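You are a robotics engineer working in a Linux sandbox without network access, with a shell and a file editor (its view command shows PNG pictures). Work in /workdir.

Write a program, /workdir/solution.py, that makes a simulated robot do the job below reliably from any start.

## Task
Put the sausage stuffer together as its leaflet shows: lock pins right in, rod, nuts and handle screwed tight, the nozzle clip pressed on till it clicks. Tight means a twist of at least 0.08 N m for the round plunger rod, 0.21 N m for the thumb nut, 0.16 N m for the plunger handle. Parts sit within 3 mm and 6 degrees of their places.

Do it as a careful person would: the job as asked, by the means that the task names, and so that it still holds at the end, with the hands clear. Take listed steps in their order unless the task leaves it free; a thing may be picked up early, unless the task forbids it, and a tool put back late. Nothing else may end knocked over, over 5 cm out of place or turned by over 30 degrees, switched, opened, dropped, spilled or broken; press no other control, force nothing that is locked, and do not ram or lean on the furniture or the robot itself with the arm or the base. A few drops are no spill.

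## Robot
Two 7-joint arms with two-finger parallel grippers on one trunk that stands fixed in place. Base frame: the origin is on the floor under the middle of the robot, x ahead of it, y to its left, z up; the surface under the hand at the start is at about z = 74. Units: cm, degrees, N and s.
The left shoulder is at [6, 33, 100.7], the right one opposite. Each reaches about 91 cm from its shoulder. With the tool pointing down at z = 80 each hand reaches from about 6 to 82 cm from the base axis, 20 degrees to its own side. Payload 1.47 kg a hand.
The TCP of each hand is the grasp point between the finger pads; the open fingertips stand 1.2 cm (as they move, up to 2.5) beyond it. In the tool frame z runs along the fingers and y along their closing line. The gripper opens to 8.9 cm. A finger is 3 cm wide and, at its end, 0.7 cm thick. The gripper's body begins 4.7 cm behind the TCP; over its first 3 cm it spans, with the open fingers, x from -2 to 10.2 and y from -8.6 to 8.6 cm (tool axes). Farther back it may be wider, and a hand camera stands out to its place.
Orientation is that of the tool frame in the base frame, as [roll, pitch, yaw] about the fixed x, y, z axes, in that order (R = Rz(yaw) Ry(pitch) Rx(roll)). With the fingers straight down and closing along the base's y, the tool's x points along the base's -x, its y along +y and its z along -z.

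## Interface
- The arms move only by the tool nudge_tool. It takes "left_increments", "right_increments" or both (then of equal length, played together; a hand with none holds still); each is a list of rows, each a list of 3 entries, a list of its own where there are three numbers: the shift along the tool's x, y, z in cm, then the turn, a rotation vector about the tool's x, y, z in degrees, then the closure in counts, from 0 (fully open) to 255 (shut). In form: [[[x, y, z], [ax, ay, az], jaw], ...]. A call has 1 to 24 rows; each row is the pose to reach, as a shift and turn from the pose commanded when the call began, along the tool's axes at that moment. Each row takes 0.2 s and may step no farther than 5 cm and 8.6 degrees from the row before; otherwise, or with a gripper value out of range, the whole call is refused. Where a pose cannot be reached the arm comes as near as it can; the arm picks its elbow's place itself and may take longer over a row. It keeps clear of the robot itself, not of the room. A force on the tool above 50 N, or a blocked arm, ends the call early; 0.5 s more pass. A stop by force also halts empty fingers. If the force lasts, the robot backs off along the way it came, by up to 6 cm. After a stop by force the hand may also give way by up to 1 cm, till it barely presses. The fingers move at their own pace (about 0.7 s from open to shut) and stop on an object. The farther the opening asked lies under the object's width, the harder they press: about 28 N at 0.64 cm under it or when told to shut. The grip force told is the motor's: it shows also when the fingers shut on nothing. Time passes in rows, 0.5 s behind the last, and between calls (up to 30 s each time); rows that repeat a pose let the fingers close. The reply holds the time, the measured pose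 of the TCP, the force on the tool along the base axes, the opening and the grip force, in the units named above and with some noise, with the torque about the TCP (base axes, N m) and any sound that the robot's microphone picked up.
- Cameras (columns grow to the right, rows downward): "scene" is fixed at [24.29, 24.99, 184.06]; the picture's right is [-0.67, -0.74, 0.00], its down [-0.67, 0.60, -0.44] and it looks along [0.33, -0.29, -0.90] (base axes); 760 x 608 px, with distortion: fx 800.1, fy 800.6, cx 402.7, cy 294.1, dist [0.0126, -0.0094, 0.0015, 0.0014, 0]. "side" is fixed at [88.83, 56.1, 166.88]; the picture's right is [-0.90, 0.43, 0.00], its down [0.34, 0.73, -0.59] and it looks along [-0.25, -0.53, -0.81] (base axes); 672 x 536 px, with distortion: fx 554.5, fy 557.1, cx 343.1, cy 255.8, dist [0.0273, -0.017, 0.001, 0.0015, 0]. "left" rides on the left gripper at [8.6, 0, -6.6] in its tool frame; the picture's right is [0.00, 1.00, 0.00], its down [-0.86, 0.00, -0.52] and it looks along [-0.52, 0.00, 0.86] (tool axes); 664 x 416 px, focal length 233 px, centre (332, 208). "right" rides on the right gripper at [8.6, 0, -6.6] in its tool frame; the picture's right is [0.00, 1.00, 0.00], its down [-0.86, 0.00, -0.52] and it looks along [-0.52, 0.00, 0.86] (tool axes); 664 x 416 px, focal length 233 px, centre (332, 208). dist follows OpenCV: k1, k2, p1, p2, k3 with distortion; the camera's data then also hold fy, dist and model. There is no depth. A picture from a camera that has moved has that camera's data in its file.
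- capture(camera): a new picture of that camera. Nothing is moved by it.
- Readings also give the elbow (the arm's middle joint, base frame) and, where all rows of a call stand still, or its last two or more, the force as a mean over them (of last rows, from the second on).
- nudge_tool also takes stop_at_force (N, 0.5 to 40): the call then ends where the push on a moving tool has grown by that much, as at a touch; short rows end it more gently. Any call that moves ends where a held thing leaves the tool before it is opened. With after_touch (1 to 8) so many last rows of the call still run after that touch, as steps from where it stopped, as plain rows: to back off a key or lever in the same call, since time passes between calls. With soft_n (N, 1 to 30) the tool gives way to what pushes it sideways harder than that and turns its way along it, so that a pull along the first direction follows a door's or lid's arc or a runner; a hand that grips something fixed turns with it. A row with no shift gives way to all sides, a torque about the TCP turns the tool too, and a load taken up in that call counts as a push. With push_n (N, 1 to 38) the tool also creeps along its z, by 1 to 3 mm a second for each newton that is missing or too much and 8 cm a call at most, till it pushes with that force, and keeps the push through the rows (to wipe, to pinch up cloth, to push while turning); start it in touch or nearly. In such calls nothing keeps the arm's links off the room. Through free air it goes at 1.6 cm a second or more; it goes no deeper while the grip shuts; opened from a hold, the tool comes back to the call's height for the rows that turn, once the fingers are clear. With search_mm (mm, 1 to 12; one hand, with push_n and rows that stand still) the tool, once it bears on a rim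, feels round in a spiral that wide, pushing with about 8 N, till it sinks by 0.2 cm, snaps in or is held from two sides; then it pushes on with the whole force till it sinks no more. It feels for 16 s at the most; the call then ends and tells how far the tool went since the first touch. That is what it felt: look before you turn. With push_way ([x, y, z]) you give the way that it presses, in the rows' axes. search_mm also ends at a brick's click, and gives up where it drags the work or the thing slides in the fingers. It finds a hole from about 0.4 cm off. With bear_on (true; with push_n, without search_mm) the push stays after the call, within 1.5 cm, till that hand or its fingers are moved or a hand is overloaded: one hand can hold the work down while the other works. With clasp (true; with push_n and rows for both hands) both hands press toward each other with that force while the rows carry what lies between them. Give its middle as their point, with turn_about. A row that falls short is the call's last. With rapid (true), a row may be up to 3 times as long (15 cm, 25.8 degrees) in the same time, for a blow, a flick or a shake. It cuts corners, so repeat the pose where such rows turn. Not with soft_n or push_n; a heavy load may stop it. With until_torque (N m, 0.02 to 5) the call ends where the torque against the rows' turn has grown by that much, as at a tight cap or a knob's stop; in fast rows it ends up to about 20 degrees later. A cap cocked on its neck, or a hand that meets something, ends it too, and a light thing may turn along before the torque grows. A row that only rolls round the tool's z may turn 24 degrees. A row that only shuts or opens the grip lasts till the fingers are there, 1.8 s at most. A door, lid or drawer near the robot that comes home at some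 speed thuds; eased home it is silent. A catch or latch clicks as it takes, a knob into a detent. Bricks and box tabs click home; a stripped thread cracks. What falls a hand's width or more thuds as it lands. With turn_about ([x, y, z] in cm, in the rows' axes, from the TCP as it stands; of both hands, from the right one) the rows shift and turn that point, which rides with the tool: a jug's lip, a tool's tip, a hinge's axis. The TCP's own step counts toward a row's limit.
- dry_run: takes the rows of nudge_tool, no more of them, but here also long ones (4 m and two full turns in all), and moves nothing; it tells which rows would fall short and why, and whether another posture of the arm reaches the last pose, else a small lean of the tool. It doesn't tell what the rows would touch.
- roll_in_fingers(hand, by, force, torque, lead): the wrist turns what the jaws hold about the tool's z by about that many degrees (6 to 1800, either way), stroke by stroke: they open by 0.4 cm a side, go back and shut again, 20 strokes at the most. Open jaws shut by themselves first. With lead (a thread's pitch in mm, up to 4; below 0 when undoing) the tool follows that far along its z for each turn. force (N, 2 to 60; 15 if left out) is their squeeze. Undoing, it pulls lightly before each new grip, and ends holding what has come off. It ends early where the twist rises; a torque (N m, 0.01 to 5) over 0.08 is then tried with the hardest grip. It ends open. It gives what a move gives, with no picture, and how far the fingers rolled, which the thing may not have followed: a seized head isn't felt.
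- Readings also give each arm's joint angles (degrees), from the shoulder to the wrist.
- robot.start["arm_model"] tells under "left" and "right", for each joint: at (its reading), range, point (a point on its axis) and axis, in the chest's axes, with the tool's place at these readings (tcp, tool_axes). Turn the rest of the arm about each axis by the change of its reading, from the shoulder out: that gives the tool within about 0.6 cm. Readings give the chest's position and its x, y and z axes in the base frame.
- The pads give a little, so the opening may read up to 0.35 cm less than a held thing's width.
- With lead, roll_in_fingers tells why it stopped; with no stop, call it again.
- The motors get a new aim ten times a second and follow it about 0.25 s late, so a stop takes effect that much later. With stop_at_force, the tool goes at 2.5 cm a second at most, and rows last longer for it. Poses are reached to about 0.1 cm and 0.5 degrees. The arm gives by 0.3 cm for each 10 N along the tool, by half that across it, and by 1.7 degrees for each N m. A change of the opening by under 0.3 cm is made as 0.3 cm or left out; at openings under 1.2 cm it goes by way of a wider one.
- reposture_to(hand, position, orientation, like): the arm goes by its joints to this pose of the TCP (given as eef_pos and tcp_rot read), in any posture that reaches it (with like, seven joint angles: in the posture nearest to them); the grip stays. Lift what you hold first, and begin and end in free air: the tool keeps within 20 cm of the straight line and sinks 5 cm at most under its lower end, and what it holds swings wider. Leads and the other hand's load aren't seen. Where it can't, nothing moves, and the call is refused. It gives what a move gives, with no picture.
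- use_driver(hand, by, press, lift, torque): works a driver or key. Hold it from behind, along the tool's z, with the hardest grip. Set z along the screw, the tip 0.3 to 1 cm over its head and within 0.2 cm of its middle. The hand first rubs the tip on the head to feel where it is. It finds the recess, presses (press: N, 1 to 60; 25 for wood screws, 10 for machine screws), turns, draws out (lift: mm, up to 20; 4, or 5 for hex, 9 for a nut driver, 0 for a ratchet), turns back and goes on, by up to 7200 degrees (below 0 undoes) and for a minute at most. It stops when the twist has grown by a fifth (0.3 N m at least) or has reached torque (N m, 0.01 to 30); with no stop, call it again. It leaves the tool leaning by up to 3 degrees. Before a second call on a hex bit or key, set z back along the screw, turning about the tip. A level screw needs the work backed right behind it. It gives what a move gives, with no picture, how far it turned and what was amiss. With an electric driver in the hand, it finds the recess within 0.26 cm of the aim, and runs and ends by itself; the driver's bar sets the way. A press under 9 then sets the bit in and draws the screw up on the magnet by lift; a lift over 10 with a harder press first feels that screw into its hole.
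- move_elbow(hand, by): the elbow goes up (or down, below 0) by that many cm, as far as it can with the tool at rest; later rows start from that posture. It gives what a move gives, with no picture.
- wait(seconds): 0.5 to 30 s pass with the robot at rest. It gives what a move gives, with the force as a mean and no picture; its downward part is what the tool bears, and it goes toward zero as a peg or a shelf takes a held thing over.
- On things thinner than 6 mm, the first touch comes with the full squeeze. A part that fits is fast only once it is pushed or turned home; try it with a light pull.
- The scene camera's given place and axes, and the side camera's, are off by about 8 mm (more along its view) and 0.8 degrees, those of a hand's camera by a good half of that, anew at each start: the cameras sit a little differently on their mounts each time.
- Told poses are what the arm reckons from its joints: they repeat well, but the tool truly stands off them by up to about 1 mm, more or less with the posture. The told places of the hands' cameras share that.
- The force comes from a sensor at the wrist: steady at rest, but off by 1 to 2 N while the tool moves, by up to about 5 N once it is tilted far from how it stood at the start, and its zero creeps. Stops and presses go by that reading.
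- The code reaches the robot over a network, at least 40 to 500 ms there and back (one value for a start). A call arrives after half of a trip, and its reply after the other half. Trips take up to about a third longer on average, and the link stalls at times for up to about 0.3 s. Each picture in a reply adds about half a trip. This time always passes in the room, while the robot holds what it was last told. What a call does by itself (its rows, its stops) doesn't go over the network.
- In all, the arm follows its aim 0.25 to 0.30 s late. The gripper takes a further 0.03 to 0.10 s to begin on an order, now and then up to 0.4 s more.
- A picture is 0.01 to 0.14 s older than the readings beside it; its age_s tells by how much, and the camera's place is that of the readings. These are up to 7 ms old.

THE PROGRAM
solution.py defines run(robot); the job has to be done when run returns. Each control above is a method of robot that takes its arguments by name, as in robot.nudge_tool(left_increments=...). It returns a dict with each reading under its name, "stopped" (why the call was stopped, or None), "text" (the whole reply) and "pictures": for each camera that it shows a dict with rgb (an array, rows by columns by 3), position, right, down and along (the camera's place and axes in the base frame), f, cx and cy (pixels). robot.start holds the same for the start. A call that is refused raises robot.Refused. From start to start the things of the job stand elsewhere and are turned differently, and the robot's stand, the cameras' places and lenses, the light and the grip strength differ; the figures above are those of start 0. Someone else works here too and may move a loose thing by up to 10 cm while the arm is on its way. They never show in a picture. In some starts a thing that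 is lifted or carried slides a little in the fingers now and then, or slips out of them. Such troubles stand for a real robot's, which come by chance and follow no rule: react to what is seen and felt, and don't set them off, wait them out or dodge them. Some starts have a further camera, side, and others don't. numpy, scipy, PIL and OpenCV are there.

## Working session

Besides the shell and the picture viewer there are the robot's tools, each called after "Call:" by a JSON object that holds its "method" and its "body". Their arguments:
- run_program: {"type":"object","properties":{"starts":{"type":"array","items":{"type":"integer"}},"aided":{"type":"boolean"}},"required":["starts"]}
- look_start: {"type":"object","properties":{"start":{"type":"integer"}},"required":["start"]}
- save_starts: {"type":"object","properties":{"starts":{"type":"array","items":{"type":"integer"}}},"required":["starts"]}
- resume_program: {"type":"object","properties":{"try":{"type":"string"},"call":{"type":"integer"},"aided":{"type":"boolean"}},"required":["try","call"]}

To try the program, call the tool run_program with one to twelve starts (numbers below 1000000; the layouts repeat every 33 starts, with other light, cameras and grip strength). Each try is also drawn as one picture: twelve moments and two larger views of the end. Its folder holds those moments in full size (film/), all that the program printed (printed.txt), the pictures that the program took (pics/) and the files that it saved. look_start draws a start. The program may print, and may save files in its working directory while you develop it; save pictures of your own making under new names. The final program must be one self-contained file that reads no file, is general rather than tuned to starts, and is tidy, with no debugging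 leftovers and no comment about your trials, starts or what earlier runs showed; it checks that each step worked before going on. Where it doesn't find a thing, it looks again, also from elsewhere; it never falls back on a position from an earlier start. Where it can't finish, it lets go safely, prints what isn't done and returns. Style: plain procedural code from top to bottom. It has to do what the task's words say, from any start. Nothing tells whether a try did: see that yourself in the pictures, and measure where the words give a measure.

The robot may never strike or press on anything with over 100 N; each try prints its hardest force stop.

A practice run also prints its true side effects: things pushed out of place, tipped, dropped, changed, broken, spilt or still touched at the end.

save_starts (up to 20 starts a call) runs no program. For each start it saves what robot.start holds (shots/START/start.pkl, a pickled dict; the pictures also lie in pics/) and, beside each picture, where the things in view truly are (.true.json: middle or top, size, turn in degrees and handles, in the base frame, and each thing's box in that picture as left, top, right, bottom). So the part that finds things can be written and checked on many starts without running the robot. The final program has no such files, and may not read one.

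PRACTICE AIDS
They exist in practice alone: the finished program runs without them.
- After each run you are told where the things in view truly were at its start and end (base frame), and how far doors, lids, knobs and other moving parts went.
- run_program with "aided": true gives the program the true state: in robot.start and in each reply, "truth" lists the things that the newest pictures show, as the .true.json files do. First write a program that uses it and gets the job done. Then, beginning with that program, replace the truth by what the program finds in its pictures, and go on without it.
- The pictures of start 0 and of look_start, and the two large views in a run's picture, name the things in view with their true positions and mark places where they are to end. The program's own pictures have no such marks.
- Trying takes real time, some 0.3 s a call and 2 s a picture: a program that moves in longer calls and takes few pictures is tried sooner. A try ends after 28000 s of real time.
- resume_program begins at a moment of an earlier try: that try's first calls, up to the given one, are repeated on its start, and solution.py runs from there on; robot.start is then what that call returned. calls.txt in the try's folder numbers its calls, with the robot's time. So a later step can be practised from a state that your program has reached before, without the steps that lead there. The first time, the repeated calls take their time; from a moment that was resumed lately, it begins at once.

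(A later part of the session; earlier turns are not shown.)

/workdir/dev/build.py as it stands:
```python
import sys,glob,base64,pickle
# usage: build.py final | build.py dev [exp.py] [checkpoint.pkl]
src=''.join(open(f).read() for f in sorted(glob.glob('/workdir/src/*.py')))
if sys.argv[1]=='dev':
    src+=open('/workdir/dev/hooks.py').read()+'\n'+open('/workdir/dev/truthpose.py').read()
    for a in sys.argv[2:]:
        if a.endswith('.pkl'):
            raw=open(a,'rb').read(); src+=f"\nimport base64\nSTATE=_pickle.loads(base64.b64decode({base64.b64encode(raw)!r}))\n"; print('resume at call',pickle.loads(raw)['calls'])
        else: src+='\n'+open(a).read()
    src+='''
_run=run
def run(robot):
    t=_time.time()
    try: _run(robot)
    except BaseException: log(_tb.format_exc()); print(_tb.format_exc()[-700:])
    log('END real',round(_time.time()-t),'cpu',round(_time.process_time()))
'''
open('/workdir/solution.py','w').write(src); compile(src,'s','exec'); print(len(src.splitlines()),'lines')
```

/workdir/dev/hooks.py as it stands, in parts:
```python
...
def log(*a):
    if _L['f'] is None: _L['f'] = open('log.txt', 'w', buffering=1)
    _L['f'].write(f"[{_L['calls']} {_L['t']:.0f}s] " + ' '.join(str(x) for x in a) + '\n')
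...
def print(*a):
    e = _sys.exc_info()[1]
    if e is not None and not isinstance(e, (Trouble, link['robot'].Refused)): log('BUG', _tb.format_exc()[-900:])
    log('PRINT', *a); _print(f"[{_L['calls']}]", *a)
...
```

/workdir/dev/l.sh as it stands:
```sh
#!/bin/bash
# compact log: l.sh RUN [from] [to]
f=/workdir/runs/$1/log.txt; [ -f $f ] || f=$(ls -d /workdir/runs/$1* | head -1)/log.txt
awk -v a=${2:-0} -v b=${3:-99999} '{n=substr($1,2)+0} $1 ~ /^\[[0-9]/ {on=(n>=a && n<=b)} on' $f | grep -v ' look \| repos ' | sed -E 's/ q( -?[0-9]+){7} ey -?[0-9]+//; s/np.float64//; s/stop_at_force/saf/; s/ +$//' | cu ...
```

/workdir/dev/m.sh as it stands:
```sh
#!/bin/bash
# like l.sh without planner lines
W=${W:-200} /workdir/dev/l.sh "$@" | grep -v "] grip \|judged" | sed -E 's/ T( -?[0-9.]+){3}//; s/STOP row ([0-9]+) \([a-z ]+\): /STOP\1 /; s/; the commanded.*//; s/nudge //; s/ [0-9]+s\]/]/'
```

Call:
{"method": "run_program", "body": {"starts": [57,58,59,60,61,62,63,64,65,99,80,83], "aided": true}}

```text
start 57: the program ran to its end; ended at 1391 s after 759 calls; force stops 0; side effects: none; picture: runs/047_start57/film.png
truly, at the start (base frame, cm): stuffer base middle [68.1, 5.3, 77.7], turned -91.0 degrees; yellow gasket middle [51.3, -17.1, 75.5], turned -126.0 degrees; white piston middle [78.3, -32.4, 76.3], turned -130.0 degrees; blue seal middle [44.7, -26.5, 75.6], turned -126.0 degrees; steel barrel middle [71.3, -17.6, 79.0], turned -57.0 degrees; square post middle [72.6, 34.0, 84.3], turned -85.0 degrees; lock pin middle [53.6, 9.6, 74.8], turned -111.0 degrees; square post middle [73.4, 24.0, 84.3], turned -85.0 degrees; lock pin middle [53.3, -5.4, 74.8], turned -99.0 degrees; red crossbar middle [61.9, -24.6, 74.7], turned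 90.0 degrees; white nozzle middle [58.2, 38.5, 76.8], turned -103.0 degrees; thumb nut middle [41.0, 8.1, 74.9], turned 9.0 degrees; thumb nut middle [48.1, 2.5, 74.9], turned -35.0 degrees; round plunger rod middle [73.0, 29.0, 81.1], turned -85.0 degrees; plunger handle middle [62.3, 26.0, 75.1], turned 71.0 degrees; nozzle clip middle [54.4, 17.6, 74.7], turned -124.0 degrees
truly, at the end (base frame, cm): stuffer base middle [60.1, 2.8, 77.7], turned -91.0 degrees; yellow gasket middle [60.1, 2.9, 80.3], turned -157.0 degrees; white piston middle [60.0, 2.9, 83.7], turned 113.0 degrees; blue seal middle [60.0, 2.8, 82.8], turned 164.0 degrees; steel barrel middle [60.1, 2.8, 85.6], turned -43.0 degrees; square post middle [60.2, 11.0, 85.0], turned -93.0 degrees; lock pin middle [59.4, 11.0, 77.6], turned -94.0 degrees; square post middle [60.0, -5.3, 85.0], turned -91.0 degrees; lock pin middle [59.1, -5.3, 77.6], turned -93.0 degrees; red crossbar middle [60.1, 2.8, 92.7], turned 90.0 degrees; white nozzle middle [50.4, 3.0, 77.6], turned -91.0 degrees; thumb nut middle [60.2, 11.0, 94.3], turned 133.0 degrees; thumb nut middle [60.0, -5.3, 94.3], turned 64.0 degrees; round plunger rod middle [60.0, 2.9, 91.2], turned 78.0 degrees; plunger handle middle [60.0, 2.9, 97.9], turned 90.0 degrees; nozzle clip middle [54.5, 2.9, 79.8], turned 90.0 degrees
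[759] The sausage stuffer is put together.

start 58: the program ran to its end; ended at 1573 s after 802 calls; force stops 0; side effects: none; picture: runs/047_start58/film.png
truly, at the start (base frame, cm): stuffer base middle [66.7, 8.4, 77.7], turned -91.0 degrees; yellow gasket middle [52.3, -14.1, 75.5], turned -95.0 degrees; white piston middle [76.5, -29.2, 76.3], turned -177.0 degrees; blue seal middle [51.3, -25.6, 75.6], turned -95.0 degrees; steel barrel middle [72.3, -15.3, 79.0], turned -90.0 degrees; square post middle [73.5, 35.5, 84.3], turned -90.0 degrees; lock pin middle [63.4, 25.9, 74.8], turned -80.0 degrees; square post middle [73.5, 25.5, 84.3], turned -90.0 degrees; lock pin middle [51.1, 11.1, 74.8], turned -100.0 degrees; red crossbar middle [63.2, -16.9, 74.7], turned -91.0 degrees; white nozzle middle [50.7, 41.4, 76.8], turned -61.0 degrees; thumb nut middle [49.6, 4.9, 74.9], turned -142.0 degrees; thumb nut middle [52.3, -4.7, 74.9], turned -77.0 degrees; round plunger rod middle [73.5, 30.5, 81.1], turned -90.0 degrees; plunger handle middle [56.6, 32.0, 75.1], turned -165.0 degrees; nozzle clip middle [49.3, 17.2, 74.7], turned 20.0 degrees
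truly, at the end (base frame, cm): stuffer base middle [56.5, 6.9, 77.7], turned -93.0 degrees; yellow gasket middle [56.4, 6.8, 80.3], turned -161.0 degrees; white piston middle [56.5, 6.7, 83.7], turned -138.0 degrees; blue seal middle [56.5, 6.8, 82.8], turned -23.0 degrees; steel barrel middle [56.5, 6.9, 85.6], turned 18.0 degrees; square post middle [56.9, 15.0, 85.0], turned -95.0 degrees; lock pin middle [56.0, 15.0, 77.6], turned -91.0 degrees; square post middle [56.1, -1.3, 85.0], turned -95.0 degrees; lock pin middle [55.3, -1.3, 77.6], turned -92.0 degrees; red crossbar middle [56.5, 6.8, 92.7], turned -93.0 degrees; white nozzle middle [46.8, 7.2, 77.6], turned -92.0 degrees; thumb nut middle [56.9, 15.0, 94.3], turned 84.0 degrees; thumb nut middle [56.1, -1.3, 94.3], turned 171.0 degrees; round plunger rod middle [56.5, 6.7, 91.2], turned 8.0 degrees; plunger handle middle [56.5, 6.7, 97.9], turned -93.0 degrees; nozzle clip middle [50.9, 7.1, 79.8], turned 88.0 degrees
[131] Trouble: the piston has moved.
[134] Trouble: the piston has moved.
[289] Trouble: the barrel has slid in the fingers.
[802] The sausage stuffer is put together.

start 59: the program ran to its end; ended at 1480 s after 728 calls; force stops 0; side effects: none; picture: runs/047_start59/film.png
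truly, at the start (base frame, cm): stuffer base middle [65.0, 6.7, 77.7], turned -88.0 degrees; yellow gasket middle [56.2, -11.4, 75.5], turned -90.0 degrees; white piston middle [80.9, -24.8, 76.3], turned -106.0 degrees; blue seal middle [56.2, -22.9, 75.6], turned -90.0 degrees; steel barrel middle [68.9, -13.2, 79.0], turned -104.0 degrees; square post middle [71.5, 38.8, 84.3], turned -85.0 degrees; lock pin middle [65.9, 21.3, 74.8], turned -108.0 degrees; square post middle [72.4, 28.8, 84.3], turned -85.0 degrees; lock pin middle [51.0, -0.5, 74.8], turned -84.0 degrees; red crossbar middle [61.3, -33.3, 74.7], turned 168.0 degrees; white nozzle middle [59.8, 40.6, 76.8], turned -71.0 degrees; thumb nut middle [45.3, 4.1, 74.9], turned 158.0 degrees; thumb nut middle [38.0, -6.8, 74.9], turned -72.0 degrees; round plunger rod middle [71.9, 33.8, 81.1], turned -85.0 degrees; plunger handle middle [52.4, 24.2, 75.1], turned -41.0 degrees; nozzle clip middle [34.8, 16.0, 74.7], turned 109.0 degrees
truly, at the end (base frame, cm): stuffer base middle [56.6, 7.3, 77.7], turned -89.0 degrees; yellow gasket middle [56.7, 7.3, 80.3], turned 32.0 degrees; white piston middle [56.6, 7.4, 83.7], turned -143.0 degrees; blue seal middle [56.6, 7.4, 82.8], turned 24.0 degrees; steel barrel middle [56.7, 7.4, 85.6], turned -14.0 degrees; square post middle [56.5, 15.5, 85.0], turned 88.0 degrees; lock pin middle [55.7, 15.5, 77.6], turned -89.0 degrees; square post middle [56.7, -0.9, 85.1], turned -92.0 degrees; lock pin middle [55.9, -0.8, 77.6], turned -87.0 degrees; red crossbar middle [56.7, 7.3, 92.7], turned -89.0 degrees; white nozzle middle [46.9, 7.2, 77.6], turned -89.0 degrees; thumb nut middle [56.5, 15.5, 94.3], turned 175.0 degrees; thumb nut middle [56.7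, -0.8, 94.3], turned 117.0 degrees; round plunger rod middle [56.6, 7.4, 91.2], turned -23.0 degrees; plunger handle middle [56.6, 7.4, 97.9], turned -90.0 degrees; nozzle clip middle [51.1, 7.3, 79.8], turned 91.0 degrees
[728] The sausage stuffer is put together.

start 60: the program ran to its end; ended at 1367 s after 729 calls; force stops 0; side effects: none; picture: runs/047_start60/film.png
truly, at the start (base frame, cm): stuffer base middle [66.4, 9.0, 77.7], turned -98.0 degrees; yellow gasket middle [55.1, -14.0, 75.5], turned -88.0 degrees; white piston middle [92.9, -21.2, 76.3], turned 151.0 degrees; blue seal middle [55.6, -25.5, 75.6], turned -88.0 degrees; steel barrel middle [73.1, -11.1, 79.0], turned -97.0 degrees; square post middle [73.3, 37.8, 84.3], turned -89.0 degrees; lock pin middle [51.8, 14.0, 74.8], turned -85.0 degrees; square post middle [73.5, 27.8, 84.3], turned -89.0 degrees; lock pin middle [51.8, 6.1, 74.8], turned -102.0 degrees; red crossbar middle [64.1, -14.5, 74.7], turned -84.0 degrees; white nozzle middle [66.0, 46.5, 76.8], turned -79.0 degrees; thumb nut middle [45.6, 8.7, 74.9], turned 49.0 degrees; thumb nut middle [42.5, -10.8, 74.9], turned 164.0 degrees; round plunger rod middle [73.4, 32.8, 81.1], turned -89.0 degrees; plunger handle middle [55.3, 31.4, 75.1], turned 76.0 degrees; nozzle clip middle [47.9, 20.8, 74.7], turned -148.0 degrees
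truly, at the end (base frame, cm): stuffer base middle [56.5, 6.0, 77.7], turned -94.0 degrees; yellow gasket middle [56.5, 5.9, 80.3], turned -152.0 degrees; white piston middle [56.6, 6.0, 83.7], turned -18.0 degrees; blue seal middle [56.6, 6.1, 82.8], turned -1.0 degrees; steel barrel middle [56.6, 6.1, 85.6], turned 3.0 degrees; square post middle [57.1, 14.2, 85.0], turned 83.0 degrees; lock pin middle [56.3, 14.2, 77.6], turned -97.0 degrees; square post middle [55.9, -2.2, 85.0], turned -97.0 degrees; lock pin middle [55.1, -2.1, 77.6], turned -93.0 degrees; red crossbar middle [56.5, 6.0, 92.7], turned -93.0 degrees; white nozzle middle [46.9, 6.7, 77.6], turned -94.0 degrees; thumb nut middle [57.1, 14.2, 94.3], turned 90.0 degrees; thumb nut middle [55.9, -2.2, 94.3], turned -48.0 degrees; round plunger rod middle [56.6, 6.0, 91.2], turned 56.0 degrees; plunger handle middle [56.6, 6.0, 97.9], turned -94.0 degrees; nozzle clip middle [51.0, 6.5, 79.8], turned 86.0 degrees
[729] The sausage stuffer is put together.

start 61: the program ran to its end; ended at 1258 s after 708 calls; force stops 0; side effects: none; picture: runs/047_start61/film.png
truly, at the start (base frame, cm): stuffer base middle [65.3, 8.2, 77.7], turned -88.0 degrees; yellow gasket middle [53.7, -11.0, 75.5], turned -90.0 degrees; white piston middle [84.7, -32.3, 76.3], turned 56.0 degrees; blue seal middle [53.7, -22.5, 75.6], turned -90.0 degrees; steel barrel middle [70.6, -12.4, 79.0], turned -85.0 degrees; square post middle [73.2, 37.3, 84.3], turned -96.0 degrees; lock pin middle [53.9, 4.6, 74.8], turned -61.0 degrees; square post middle [72.3, 27.4, 84.3], turned -96.0 degrees; lock pin middle [50.7, 14.1, 74.8], turned -57.0 degrees; red crossbar middle [61.9, -24.7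, 74.7], turned 91.0 degrees; white nozzle middle [59.0, 41.8, 76.8], turned -72.0 degrees; thumb nut middle [54.2, -0.9, 74.9], turned -15.0 degrees; thumb nut middle [44.0, 3.9, 74.9], turned -61.0 degrees; round plunger rod middle [72.8, 32.3, 81.1], turned -96.0 degrees; plunger handle middle [60.8, 27.6, 75.1], turned -117.0 degrees; nozzle clip middle [49.5, 27.5, 74.7], turned -111.0 degrees
truly, at the end (base frame, cm): stuffer base middle [56.7, 7.6, 77.7], turned -95.0 degrees; yellow gasket middle [56.7, 7.6, 80.3], turned -155.0 degrees; white piston middle [56.8, 7.5, 83.7], turned -66.0 degrees; blue seal middle [56.8, 7.6, 82.8], turned 30.0 degrees; steel barrel middle [56.7, 7.6, 85.6], turned 14.0 degrees; square post middle [57.4, 15.7, 85.0], turned 82.0 degrees; lock pin middle [55.1, -0.5, 77.6], turned -92.0 degrees; square post middle [55.9, -0.6, 85.1], turned -97.0 degrees; lock pin middle [56.6, 15.8, 77.6], turned -98.0 degrees; red crossbar middle [56.7, 7.6, 92.7], turned -95.0 degrees; white nozzle middle [47.0, 8.4, 77.6], turned -95.0 degrees; thumb nut middle [55.9, -0.5, 94.3], turned 111.0 degrees; thumb nut middle [57.4, 15.7, 94.3], turned -52.0 degrees; round plunger rod middle [56.8, 7.5, 91.2], turned 148.0 degrees; plunger handle middle [56.8, 7.5, 97.9], turned -95.0 degrees; nozzle clip middle [51.1, 8.1, 79.8], turned 85.0 degrees
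[708] The sausage stuffer is put together.

start 62: the program ran to its end; ended at 1282 s after 752 calls; force stops 0; side effects: none; picture: runs/047_start62/film.png
truly, at the start (base frame, cm): stuffer base middle [67.9, 7.2, 77.7], turned -87.0 degrees; yellow gasket middle [54.2, -11.7, 75.5], turned -88.0 degrees; white piston middle [70.6, -28.2, 76.3], turned -121.0 degrees; blue seal middle [54.6, -23.2, 75.6], turned -88.0 degrees; steel barrel middle [68.9, -16.3, 79.0], turned -86.0 degrees; square post middle [73.8, 32.8, 84.3], turned -102.0 degrees; lock pin middle [48.0, 15.9, 74.8], turned -100.0 degrees; square post middle [71.7, 23.0, 84.3], turned -102.0 degrees; lock pin middle [49.3, 7.4, 74.8], turned -89.0 degrees; red crossbar middle [50.2, -34.2, 74.7], turned 16.0 degrees; white nozzle middle [57.1, 39.4, 76.8], turned -120.0 degrees; thumb nut middle [47.0, 2.5, 74.9], turned -26.0 degrees; thumb nut middle [45.3, -15.7, 74.9], turned -40.0 degrees; round plunger rod middle [72.7, 27.9, 81.1], turned -102.0 degrees; plunger handle middle [57.3, 25.7, 75.1], turned -68.0 degrees; nozzle clip middle [36.0, 17.0, 74.7], turned 109.0 degrees
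truly, at the end (base frame, cm): stuffer base middle [56.6, 7.5, 77.7], turned -93.0 degrees; yellow gasket middle [56.6, 7.5, 80.3], turned 30.0 degrees; white piston middle [56.6, 7.7, 83.7], turned -88.0 degrees; blue seal middle [56.6, 7.6, 82.8], turned 50.0 degrees; steel barrel middle [56.6, 7.6, 85.6], turned 106.0 degrees; square post middle [57.0, 15.7, 85.0], turned 84.0 degrees; lock pin middle [56.2, 15.7, 77.6], turned -96.0 degrees; square post middle [56.2, -0.6, 85.1], turned -95.0 degrees; lock pin middle [55.3, -0.7, 77.6], turned -92.0 degrees; red crossbar middle [56.6, 7.6, 92.7], turned -92.0 degrees; white nozzle middle [46.9, 8.0, 77.6], turned -93.0 degrees; thumb nut middle [57.0, 15.7, 94.3], turned -84.0 degrees; thumb nut middle [56.2, -0.6, 94.3], turned 89.0 degrees; round plunger rod middle [56.6, 7.7, 91.2], turned -117.0 degrees; plunger handle middle [56.6, 7.7, 97.9], turned -93.0 degrees; nozzle clip middle [51.0, 7.8, 79.8], turned 87.0 degrees
[358] Trouble: the crossbar has moved.
[752] The sausage stuffer is put together.

start 63: the program ran to its end; ended at 1560 s after 791 calls; force stops 0; side effects: none; picture: runs/047_start63/film.png
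truly, at the start (base frame, cm): stuffer base middle [67.4, 9.9, 77.7], turned -96.0 degrees; yellow gasket middle [50.1, -13.3, 75.5], turned -84.0 degrees; white piston middle [77.9, -35.2, 76.3], turned 20.0 degrees; blue seal middle [51.2, -24.7, 75.6], turned -84.0 degrees; steel barrel middle [72.6, -18.1, 79.0], turned 109.0 degrees; square post middle [72.8, 39.8, 84.3], turned -87.0 degrees; lock pin middle [48.5, 17.4, 74.8], turned -98.0 degrees; square post middle [73.4, 29.8, 84.3], turned -87.0 degrees; lock pin middle [48.3, 8.9, 74.8], turned -82.0 degrees; red crossbar middle [62.8, -15.2, 74.7], turned -96.0 degrees; white nozzle middle [59.2, 38.1, 76.8], turned -68.0 degrees; thumb nut middle [56.1, 5.1, 74.9], turned 0.0 degrees; thumb nut middle [44.9, -4.4, 74.9], turned 4.0 degrees; round plunger rod middle [73.1, 34.8, 81.1], turned -87.0 degrees; plunger handle middle [60.4, 26.4, 75.1], turned -162.0 degrees; nozzle clip middle [50.0, 31.1, 74.7], turned 79.0 degrees
truly, at the end (base frame, cm): stuffer base middle [60.9, 3.5, 77.7], turned -96.0 degrees; yellow gasket middle [60.9, 3.6, 80.3], turned -150.0 degrees; white piston middle [60.9, 3.6, 83.7], turned 29.0 degrees; blue seal middle [60.9, 3.6, 82.8], turned -35.0 degrees; steel barrel middle [61.0, 3.6, 85.6], turned -168.0 degrees; square post middle [61.8, 11.6, 85.0], turned 81.0 degrees; lock pin middle [61.0, 11.7, 77.6], turned -100.0 degrees; square post middle [60.0, -4.6, 85.0], turned -100.0 degrees; lock pin middle [59.2, -4.5, 77.6], turned -93.0 degrees; red crossbar middle [60.9, 3.5, 92.7], turned 84.0 degrees; white nozzle middle [51.3, 4.6, 77.6], turned -97.0 degrees; thumb nut middle [61.8, 11.6, 94.3], turned 13.0 degrees; thumb nut middle [60.0, -4.6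, 94.3], turned -123.0 degrees; round plunger rod middle [60.9, 3.6, 91.2], turned -81.0 degrees; plunger handle middle [60.9, 3.6, 97.9], turned -96.0 degrees; nozzle clip middle [55.4, 4.1, 79.8], turned 84.0 degrees
[57] Trouble: the crossbar slipped out of the fingers.
[107] Trouble: the crossbar slipped out of the fingers.
[791] The sausage stuffer is put together.

start 64: the program ran to its end; ended at 1369 s after 716 calls; force stops 0; side effects: none; picture: runs/047_start64/film.png
truly, at the start (base frame, cm): stuffer base middle [65.8, 7.6, 77.7], turned -89.0 degrees; yellow gasket middle [52.9, -12.9, 75.5], turned -91.0 degrees; white piston middle [70.6, -24.0, 76.3], turned -2.0 degrees; blue seal middle [52.6, -24.4, 75.6], turned -91.0 degrees; steel barrel middle [72.8, -12.7, 79.0], turned -100.0 degrees; square post middle [73.1, 35.9, 84.3], turned -99.0 degrees; lock pin middle [46.5, 9.6, 74.8], turned -95.0 degrees; square post middle [71.6, 26.1, 84.3], turned -99.0 degrees; lock pin middle [54.1, -3.6, 74.8], turned -59.0 degrees; red crossbar middle [61.9, -18.5, 74.7], turned -89.0 degrees; white nozzle middle [58.6, 36.3, 76.8], turned -94.0 degrees; thumb nut middle [55.1, 11.1, 74.9], turned 118.0 degrees; thumb nut middle [45.8, -3.3, 74.9], turned -58.0 degrees; round plunger rod middle [72.4, 31.0, 81.1], turned -99.0 degrees; plunger handle middle [58.5, 23.7, 75.1], turned -11.0 degrees; nozzle clip middle [49.5, 30.4, 74.7], turned -6.0 degrees
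truly, at the end (base frame, cm): stuffer base middle [59.1, 5.8, 77.7], turned -89.0 degrees; yellow gasket middle [59.1, 5.8, 80.3], turned -164.0 degrees; white piston middle [59.1, 6.0, 83.7], turned 90.0 degrees; blue seal middle [59.0, 5.9, 82.8], turned 33.0 degrees; steel barrel middle [59.1, 5.9, 85.6], turned -10.0 degrees; square post middle [58.9, 14.0, 85.0], turned 89.0 degrees; lock pin middle [58.1, 14.1, 77.6], turned -90.0 degrees; square post middle [59.3, -2.3, 85.1], turned -91.0 degrees; lock pin middle [58.4, -2.3, 77.6], turned -91.0 degrees; red crossbar middle [59.1, 5.9, 92.7], turned -89.0 degrees; white nozzle middle [49.4, 5.7, 77.6], turned -87.0 degrees; thumb nut middle [58.9, 14.0, 94.3], turned 79.0 degrees; thumb nut middle [59.3, -2.3, 94.3], turned 7.0 degrees; round plunger rod middle [59.1, 6.0, 91.2], turned -103.0 degrees; plunger handle middle [59.1, 6.0, 97.9], turned 91.0 degrees; nozzle clip middle [53.5, 5.7, 79.8], turned 91.0 degrees
[456] Trouble: the nut 2 has moved.
[716] The sausage stuffer is put together.

start 65: the program ran to its end; ended at 1243 s after 707 calls; force stops 0; side effects: none; picture: runs/047_start65/film.png
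truly, at the start (base frame, cm): stuffer base middle [66.7, 2.3, 77.7], turned -89.0 degrees; yellow gasket middle [53.8, -18.6, 75.5], turned -104.0 degrees; white piston middle [78.9, -36.4, 76.3], turned 171.0 degrees; blue seal middle [51.1, -29.7, 75.6], turned -104.0 degrees; steel barrel middle [71.6, -20.2, 79.0], turned -89.0 degrees; square post middle [74.4, 28.2, 84.3], turned -88.0 degrees; lock pin middle [54.8, 10.1, 74.8], turned -94.0 degrees; square post middle [74.7, 18.2, 84.3], turned -88.0 degrees; lock pin middle [57.2, 16.9, 74.8], turned -95.0 degrees; red crossbar middle [63.7, -25.1, 74.7], turned -92.0 degrees; white nozzle middle [61.4, 35.2, 76.8], turned -111.0 degrees; thumb nut middle [51.3, -3.1, 74.9], turned -97.0 degrees; thumb nut middle [44.3, -3.7, 74.9], turned 68.0 degrees; round plunger rod middle [74.6, 23.2, 81.1], turned -88.0 degrees; plunger handle middle [60.4, 24.6, 75.1], turned -116.0 degrees; nozzle clip middle [43.2, 10.7, 74.7], turned 99.0 degrees
truly, at the end (base frame, cm): stuffer base middle [59.0, 1.8, 77.7], turned -87.0 degrees; yellow gasket middle [59.0, 1.7, 80.3], turned -159.0 degrees; white piston middle [58.9, 1.9, 83.7], turned 136.0 degrees; blue seal middle [58.9, 1.8, 82.8], turned 162.0 degrees; steel barrel middle [59.0, 1.8, 85.6], turned 5.0 degrees; square post middle [58.5, 10.0, 85.0], turned -89.0 degrees; lock pin middle [58.6, -6.4, 77.6], turned -85.0 degrees; square post middle [59.5, -6.4, 85.0], turned -90.0 degrees; lock pin middle [57.6, 9.9, 77.6], turned -89.0 degrees; red crossbar middle [59.0, 1.8, 92.7], turned -86.0 degrees; white nozzle middle [49.3, 1.2, 77.6], turned -86.0 degrees; thumb nut middle [58.5, 10.0, 94.3], turned 5.0 degrees; thumb nut middle [59.5,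 -6.4, 94.3], turned -29.0 degrees; round plunger rod middle [58.9, 1.9, 91.2], turned 86.0 degrees; plunger handle middle [58.9, 1.9, 97.9], turned -87.0 degrees; nozzle clip middle [53.4, 1.5, 79.8], turned 94.0 degrees
[707] The sausage stuffer is put together.

start 99: the program ran to its end; ended at 1448 s after 746 calls; force stops 0; side effects: none; picture: runs/047_start99/film.png
truly, at the start (base frame, cm): stuffer base middle [73.5, 1.8, 77.7], turned -81.0 degrees; yellow gasket middle [58.2, -20.7, 75.5], turned -91.0 degrees; white piston middle [83.3, -35.8, 76.3], turned 152.0 degrees; blue seal middle [58.0, -32.2, 75.6], turned -91.0 degrees; steel barrel middle [72.4, -17.9, 79.0], turned -99.0 degrees; square post middle [73.9, 29.5, 84.3], turned -99.0 degrees; lock pin middle [58.4, 16.4, 74.8], turned -97.0 degrees; square post middle [72.4, 19.6, 84.3], turned -99.0 degrees; lock pin middle [54.8, 7.5, 74.8], turned -111.0 degrees; red crossbar middle [45.2, -16.4, 74.7], turned -64.0 degrees; white nozzle middle [72.5, 37.6, 76.8], turned -99.0 degrees; thumb nut middle [43.9, 7.3, 74.9], turned -24.0 degrees; thumb nut middle [56.5, -2.4, 74.9], turned 45.0 degrees; round plunger rod middle [73.1, 24.5, 81.1], turned -99.0 degrees; plunger handle middle [65.2, 28.1, 75.1], turned 88.0 degrees; nozzle clip middle [55.1, 28.6, 74.7], turned -105.0 degrees
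truly, at the end (base frame, cm): stuffer base middle [60.0, 0.2, 77.7], turned -89.0 degrees; yellow gasket middle [60.0, 0.2, 80.3], turned 14.0 degrees; white piston middle [60.1, 0.2, 83.7], turned 4.0 degrees; blue seal middle [60.1, 0.2, 82.8], turned 93.0 degrees; steel barrel middle [60.1, 0.2, 85.6], turned -84.0 degrees; square post middle [59.9, 8.4, 85.0], turned 88.0 degrees; lock pin middle [59.1, 8.4, 77.6], turned -92.0 degrees; square post middle [60.1, -8.0, 85.0], turned -92.0 degrees; lock pin middle [59.2, -8.0, 77.6], turned -88.0 degrees; red crossbar middle [60.0, 0.2, 92.7], turned 91.0 degrees; white nozzle middle [50.3, 0.2, 77.6], turned -89.0 degrees; thumb nut middle [59.9, 8.4, 94.3], turned -66.0 degrees; thumb nut middle [60.1, -8.0, 94.3], turned -94.0 degrees; round plunger rod middle [60.1, 0.2, 91.2], turned 137.0 degrees; plunger handle middle [60.1, 0.2, 97.9], turned -89.0 degrees; nozzle clip middle [54.5, 0.2, 79.8], turned 91.0 degrees
[294] Trouble: the post 1 met something on its way.
[746] The sausage stuffer is put together.

start 80: the program ran to its end; ended at 1464 s after 771 calls; force stops 0; side effects: none; picture: runs/047_start80/film.png
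truly, at the start (base frame, cm): stuffer base middle [71.5, 9.4, 77.7], turned -85.0 degrees; yellow gasket middle [54.3, -12.0, 75.5], turned -100.0 degrees; white piston middle [73.7, -32.3, 76.3], turned -6.0 degrees; blue seal middle [52.2, -23.3, 75.6], turned -100.0 degrees; steel barrel middle [77.7, -15.2, 79.0], turned -68.0 degrees; square post middle [78.5, 35.5, 84.3], turned -90.0 degrees; lock pin middle [58.2, 16.5, 74.8], turned -56.0 degrees; square post middle [78.5, 25.5, 84.3], turned -90.0 degrees; lock pin middle [58.7, 9.1, 74.8], turned -73.0 degrees; red crossbar middle [67.6, -16.2, 74.7], turned -88.0 degrees; white nozzle middle [60.7, 45.0, 76.8], turned -64.0 degrees; thumb nut middle [44.5, 5.5, 74.9], turned -41.0 degrees; thumb nut middle [54.9, -0.4, 74.9], turned -121.0 degrees; round plunger rod middle [78.5, 30.5, 81.1], turned -90.0 degrees; plunger handle middle [69.3, 30.0, 75.1], turned -132.0 degrees; nozzle clip middle [60.9, 36.5, 74.7], turned 72.0 degrees
truly, at the end (base frame, cm): stuffer base middle [57.1, 7.1, 77.7], turned -92.0 degrees; yellow gasket middle [57.2, 7.0, 80.3], turned 34.0 degrees; white piston middle [57.3, 7.1, 83.7], turned -160.0 degrees; blue seal middle [57.3, 7.1, 82.8], turned -30.0 degrees; steel barrel middle [57.3, 7.1, 85.6], turned 34.0 degrees; square post middle [57.5, 15.3, 85.0], turned -95.0 degrees; lock pin middle [56.6, 15.3, 77.6], turned -95.0 degrees; square post middle [56.8, -1.1, 85.0], turned -95.0 degrees; lock pin middle [56.0, -1.0, 77.6], turned -92.0 degrees; red crossbar middle [57.2, 7.2, 92.7], turned -92.0 degrees; white nozzle middle [47.5, 7.5, 77.6], turned -92.0 degrees; thumb nut middle [57.5, 15.3, 94.3], turned -3.0 degrees; thumb nut middle [56.8,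 -1.1, 94.3], turned 154.0 degrees; round plunger rod middle [57.3, 7.1, 91.2], turned 132.0 degrees; plunger handle middle [57.3, 7.1, 97.9], turned -93.0 degrees; nozzle clip middle [51.6, 7.4, 79.8], turned 88.0 degrees
[73] Trouble: the fingers did not close on the nut 2 as they should.
[78] Trouble: the nut 2 is not where it was.
[771] The sausage stuffer is put together.

start 83: the program ran to its end; ended at 1374 s after 769 calls; force stops 0; side effects: none; picture: runs/047_start83/film.png
truly, at the start (base frame, cm): stuffer base middle [67.8, 1.7, 77.7], turned -93.0 degrees; yellow gasket middle [47.1, -17.6, 75.5], turned -90.0 degrees; white piston middle [84.6, -31.9, 76.3], turned -153.0 degrees; blue seal middle [47.1, -29.1, 75.6], turned -90.0 degrees; steel barrel middle [73.3, -17.4, 79.0], turned -94.0 degrees; square post middle [73.5, 30.5, 84.3], turned -90.0 degrees; lock pin middle [56.5, 9.6, 74.8], turned -104.0 degrees; square post middle [73.5, 20.5, 84.3], turned -90.0 degrees; lock pin middle [52.3, 4.3, 74.8], turned -66.0 degrees; red crossbar middle [64.6, -21.2, 74.7], turned -91.0 degrees; white nozzle middle [49.0, 37.9, 76.8], turned -86.0 degrees; thumb nut middle [57.8, -13.9, 74.9], turned 122.0 degrees; thumb nut middle [54.6, -5.1, 74.9], turned -85.0 degrees; round plunger rod middle [73.5, 25.5, 81.1], turned -90.0 degrees; plunger handle middle [60.6, 21.0, 75.1], turned -166.0 degrees; nozzle clip middle [56.2, 30.8, 74.7], turned -27.0 degrees
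truly, at the end (base frame, cm): stuffer base middle [58.7, 2.5, 77.7], turned -90.0 degrees; yellow gasket middle [58.8, 2.5, 80.3], turned -149.0 degrees; white piston middle [58.8, 2.4, 83.7], turned 59.0 degrees; blue seal middle [58.9, 2.4, 82.8], turned -146.0 degrees; steel barrel middle [58.8, 2.5, 85.6], turned -5.0 degrees; square post middle [58.7, 10.7, 85.1], turned -92.0 degrees; lock pin middle [57.9, 10.7, 77.6], turned -89.0 degrees; square post middle [58.7, -5.6, 85.1], turned -91.0 degrees; lock pin middle [57.9, -5.7, 77.6], turned -92.0 degrees; red crossbar middle [58.8, 2.5, 92.7], turned -90.0 degrees; white nozzle middle [49.1, 2.6, 77.6], turned -90.0 degrees; thumb nut middle [58.7, -5.6, 94.3], turned -103.0 degrees; thumb nut middle [58.7, 10.7, 94.3], turned 52.0 degrees; round plunger rod middle [58.8, 2.4, 91.2], turned 108.0 degrees; plunger handle middle [58.8, 2.4, 97.9], turned 90.0 degrees; nozzle clip middle [53.2, 2.5, 79.8], turned 90.0 degrees
[562] Trouble: the handle slipped out of the fingers.
[769] The sausage stuffer is put together.
```

```bash
cd /workdir; grep -c BUG runs/047_*/log.txt | tr '\n' ' '; echo; bash dev/m.sh 047_start99 286 302 | cut -c1-190; echo; bash dev/m.sh 047_start80 69 80 | cut -c1-210; echo; bash dev/m.sh 047_start58 129 136 | cut -c1-210; echo;  bash dev/m.sh 047_start63 52 58 | cut -c1-190;  bash dev/m.sh 047_start63 100 108 | cut -c1-190
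```

```text
runs/047_start57/log.txt:0 runs/047_start58/log.txt:0 runs/047_start59/log.txt:0 runs/047_start60/log.txt:0 runs/047_start61/log.txt:0 runs/047_start62/log.txt:0 runs/047_start63/log.txt:0 runs/047_start64/log.txt:0 runs/047_start65/log.txt:0 runs/047_start80/log.txt:0 runs/047_start83/log.txt:0 runs/047_start99/log.txt:0 
[286] l 1r j175  73.78 28.29 93.62 | 179.8 14.9 -96.8 F -0.2 -1.0 0.3 w 2.64 0.1
[287] l 8r j175 {'saf': 8} 73.90 29.27 89.73 | 179.8 14.9 -96.8 F -0.2 -0.9 0.1 w 2.64 0.0
[288] l 1r j255  73.92 29.28 89.71 | 179.9 14.9 -96.8 F 0.0 -0.9 0.5 w 1.4 27.3
[289] l 9r j255 {'saf': 12} 73.96 29.25 94.25 | 179.8 14.9 -96.8 F -0.3 -0.6 -2.0 w 1.4 28.1
[290] held post 1 change -0.00 0.00 0.02 0.04 -0.90 -0.05 share 0.80
[293] held post 1 change 0.03 0.00 -0.01 -0.01 1.25 0.03 share 0.88
[293] machine moved 0.04 -0.01 0.02 -0.00 -0.00 -0.00 share 0.78
[294] l 2r j255 {'saf': 5} 59.94 8.69 95.56 | 180.0 14.4 90.2 F 0.3 -1.3 -2.9 w 1.4 27.8  STOP2 force as was asked
[294] PRINT Trouble: the post 1 met something on its way.
[294] RECOVER (False,) held ['post 1'] lost []
[295] l 1r j255 {'saf': 12} 59.92 8.75 95.70 | 180.0 14.5 90.3 F 0.2 -1.2 -3.0 w 1.4 27.8
[297] held post 1 change 0.03 -0.00 -0.00 0.11 0.97 -0.19 share 0.87
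[297] machine moved -0.01 -0.00 -0.01 -0.00 -0.00 0.01 share 0.76
[298] l 2r j255 {'saf': 5} 60.00 8.83 94.38 | 179.9 16.1 90.3 F -0.2 -0.3 -3.5 w 1.4 28.1
[299] held post 1 change -0.03 -0.00 -0.03 -0.06 1.14 0.09 share 0.86
[299] machine moved 0.02 0.01 0.01 -0.00 -0.00 -0.05 share 0.79
[300] l 1r j255 {'saf': 5} 59.96 8.77 94.30 | 179.8 17.2 90.2 F 0.0 -0.6 -3.3 w 1.4 28.6
[301] held post 1 change 0.05 -0.00 0.01 -0.02 0.95 0.02 share 0.86
[301] machine moved 0.00 -0.02 -0.00 -0.00 -0.00 0.03 share 0.75
[302] l 1r j255 {'saf': 5} 59.99 8.77 94.28 | 179.8 18.0 90.2 F -0.2 -0.1 -3.5 w 1.4 28.1

[69] refit nut 2 54.80 -0.28 74.00 | -0.0 0.0 0.0 moved -0.06 0.07 -0.00 share 0.99
[69] again nut 2 54.80 -0.28 74.00 | -0.0 0.0 0.0 share 0.99 [('thumb nut', [44.5, 5.5, 74.9], -41.0, 0, [74.0, 75.8]), ('thumb nut', [54.9, -0.4, 74.9], -121.0, 0, [74.0, 75.8])]
[70] l 1r j119  54.80 -0.29 80.95 | 180.0 0.0 -30.0 F 0.2 -0.4 0.4 w 4.76 0.0
[71] l 8r j119 {'saf': 8} 54.85 -0.28 76.94 | 180.0 0.0 -30.0 F 0.3 -0.3 0.5 w 4.76 0.0
[72] l 1r j255  54.85 -0.28 76.96 | 180.0 0.0 -30.0 F 0.4 -0.2 0.4 w 0.0 23.1
[73] l 1r j119  54.85 -0.28 76.96 | 180.0 0.0 -30.0 F 0.3 -0.1 0.4 w 4.72 0.1
[73] PRINT Trouble: the fingers did not close on the nut 2 as they should.
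[73] RECOVER (False,) held [] lost []
[74] l 1r j119  54.85 -0.28 76.96 | 180.0 0.0 -30.0 F 0.2 -0.2 0.3 w 4.72 0.0
[75] l 7r j119  54.79 -0.27 82.00 | 179.9 0.0 -30.0 F 0.1 -0.1 0.2 w 4.72 0.0
[76] l 1r j119  54.79 -0.27 81.99 | 180.0 0.0 -30.0 F 0.2 -0.3 0.2 w 4.72 0.0
[78] refit nut 2 54.72 -0.23 74.00 | -0.0 0.0 0.0 moved -0.09 0.04 0.00 share 0.01
[78] again nut 2 54.72 -0.23 74.00 | -0.0 0.0 0.0 share 0.01 [('thumb nut', [44.5, 5.5, 74.9], -41.0, 0, [74.0, 75.8]), ('thumb nut', [47.3, -1.9, 74.9], -123.0, 0, [74.0, 75.8])]
[78] LOST nut 2 54.80 -0.28 74.00 | -0.0 0.0 0.0 [('thumb nut', [44.5, 5.5, 74.9], -41.0, 0, [74.0, 75.8]), ('thumb nut', [47.3, -1.9, 74.9], -123.0, 0, [74.0, 75.8])]
[78] PRINT Trouble: the nut 2 is not where it was.
[78] RECOVER (True,) held [] lost ['nut 2']
[79] l 1r j119  54.79 -0.27 81.99 | 180.0 0.0 -30.0 F 0.1 -0.1 0.2 w 4.72 0.1
[80] l 7r j119  54.82 -0.31 86.99 | 179.9 0.0 -30.0 F 0.3 -0.2 0.2 w 4.72 0.0

[131] refit piston 76.25 -29.43 74.02 | 0.0 -0.0 -0.0 moved -0.10 -0.05 0.00 share 0.23
[131] again piston 71.38 -33.39 74.02 | 0.0 -0.0 -0.0 share 0.65 [('white piston', [71.2, -33.5, 76.3], -179.0, 0, [74.0, 78.6])]
[131] PRINT Trouble: the piston has moved.
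[131] RECOVER (False,) held [] lost []
[132] r 1r j129  75.37 -28.34 83.86 | 179.9 -15.0 -45.1 F -0.1 -0.5 0.1 w 4.35 0.1
[134] refit piston 69.85 -34.41 74.02 | 0.0 -0.0 -0.0 moved -1.54 -1.02 -0.00 share 0.27
[134] again piston 69.26 -35.10 74.00 | 0.0 -0.0 -0.0 share 0.69 [('white piston', [69.3, -35.0, 76.3], -179.0, 0, [74.0, 78.6])]
[134] PRINT Trouble: the piston has moved.
[134] RECOVER (True,) held [] lost []
[136] l 1r j0  34.00 31.00 103.99 | 179.8 0.1 0.2 F 0.5 -0.5 0.1 w 8.88 0.1

[53] refit crossbar 62.84 -15.11 74.00 | 0.0 0.0 173.8 moved 0.01 0.06 0.01 share 1.00
[53] again crossbar 62.84 -15.11 74.00 | 0.0 0.0 173.8 share 1.00 [('red crossbar', [62.8, -15.2, 74.7], -96.0, 0, [74.0, 75.4])]
[54] r 1r j111  63.29 -10.99 80.86 | 179.9 15.1 83.6 F -0.6 1.5 -0.2 w 4.98 0.1
[55] r 8r j111 {'saf': 8} 63.15 -12.05 76.96 | 179.9 15.2 83.7 F -0.7 1.4 -0.1 w 4.98 0.1
[56] r 1r j255  63.13 -12.02 76.97 | 179.9 15.1 83.6 F -1.3 1.0 -0.2 w 3.19 28.1
[57] r 4r j255 {'saf': 12} 63.21 -12.02 78.98 | 179.9 15.1 83.7 F -0.8 1.5 -0.3 w 0.0 20.5  STOP4 the held thing left the tool
[57] LOST crossbar 62.88 -15.10 76.01 | 0.1 0.1 173.7 [('red crossbar', [62.8, -15.2, 74.7], -96.0, 0, [74.0, 75.4])]
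[57] PRINT Trouble: the crossbar slipped out of the fingers.
[57] RECOVER (False,) held [] lost ['crossbar']
[58] r 1r j221  63.21 -12.02 78.97 | 179.9 15.1 83.7 F -0.8 1.5 -0.3 w 1.22 0.1
[100] refit crossbar 62.66 -15.12 73.96 | 0.0 -0.0 -7.5 moved 0.03 0.00 -0.03 share 0.99
[100] again crossbar 62.66 -15.12 73.96 | 0.0 -0.0 -7.5 share 0.99 [('red crossbar', [62.6, -15.2, 74.7], -98.0, 0, [74.0, 75.4])]
[101] r 1r j111  63.18 -11.00 80.81 | 180.0 15.1 82.5 F -1.1 1.7 -0.3 w 5.02 0.0
[102] r 8r j111 {'saf': 8} 63.08 -12.03 76.95 | 180.0 15.1 82.5 F -0.8 1.6 -0.1 w 5.02 0.1
[103] r 1r j255  63.05 -12.01 76.96 | 180.0 15.1 82.5 F -1.4 1.4 -0.2 w 3.19 27.6
[104] r 4r j255 {'saf': 12} 63.05 -12.04 78.92 | 180.0 14.9 82.5 F -0.8 1.4 -2.8 w 3.19 28.4
[105] held crossbar change 0.01 0.01 -0.02 -0.01 -0.04 0.09 share 0.75
[105] held crossbar change 0.01 0.01 -0.03 0.00 -0.02 0.08 share 0.75
[107] LOST crossbar 60.94 -24.77 82.77 | -0.0 -0.3 -7.6 [('red crossbar', [62.7, -15.2, 76.6], -98.0, 0, [75.9, 77.4])]
[107] PRINT Trouble: the crossbar slipped out of the fingers.
[107] RECOVER (True,) held [] lost ['crossbar']
[108] r 1r j221  61.36 -21.60 85.75 | 179.8 15.0 82.4 F -1.0 1.5 -0.4 w 1.22 0.0
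```

```bash
cd /workdir && cat > tmp/tq.py <<'EOF'
import re,glob,numpy as np
for d in sorted(glob.glob('runs/047_start*')):
    L=open(d+'/log.txt').read().splitlines(); out=[]
    for i,l in enumerate(L):
        m=re.search(r'TIGHT (.*) True (\d+)',l)
        if m:
            T=[float(re.search(r' T \S+ \S+ (\S+)',x).group(1)) for x in L[i-int(m.group(2)):i] if ' T ' in x]
            out.append(f"{m.group(1)} {max(T):.2f}")
    heard=sorted(set(re.findall(r"heard: ([^'\"]*)",' '.join(L))))
    print(d[-7:],out,[h[:34] for h in heard])
EOF
python3 tmp/tq.py
```

```text
start57 ['rod 0.12', 'nut 1 0.37', 'nut 2 0.35', 'handle 0.33'] ['snap']
start58 ['rod 0.13', 'nut 1 0.38', 'nut 2 0.37', 'handle 0.28'] ['snap']
start59 ['rod 0.16', 'nut 1 0.43', 'nut 2 0.37', 'handle 0.29'] ['snap']
start60 ['rod 0.17', 'nut 1 0.44', 'nut 2 0.41', 'handle 0.27'] ['snap']
start61 ['rod 0.13', 'nut 1 0.43', 'nut 2 0.34', 'handle 0.25'] ['snap']
start62 ['rod 0.14', 'nut 1 0.38', 'nut 2 0.38', 'handle 0.30'] ['snap']
start63 ['rod 0.14', 'nut 1 0.33', 'nut 2 0.45', 'handle 0.33'] ['snap']
start64 ['rod 0.14', 'nut 1 0.33', 'nut 2 0.39', 'handle 0.30'] ['snap']
start65 ['rod 0.12', 'nut 1 0.43', 'nut 2 0.38', 'handle 0.30'] ['snap']
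start80 ['rod 0.16', 'nut 1 0.37', 'nut 2 0.40', 'handle 0.28'] ['snap']
start83 ['rod 0.15', 'nut 1 0.38', 'nut 2 0.36', 'handle 0.33'] ['snap', 'thud']
start99 ['rod 0.11', 'nut 1 0.37', 'nut 2 0.49', 'handle 0.36'] ['snap']
```

```bash
cd /workdir && python3 dev/build.py final && cmp solution.py final_046.py && echo SAME && wc -l solution.py && python3 -c "import ast;ast.parse(open('solution.py').read());print('parses')" && grep -nE "open\(|pickle|truth|imwrite|\.save\(" solution.py | head
```

```text
2438 lines
SAME
2438 solution.py
parses
853:def in_the_open(hand, posture, solids):
892:    near, far = in_the_open(hand, one, solids), in_the_open(hand, two, solids)
```

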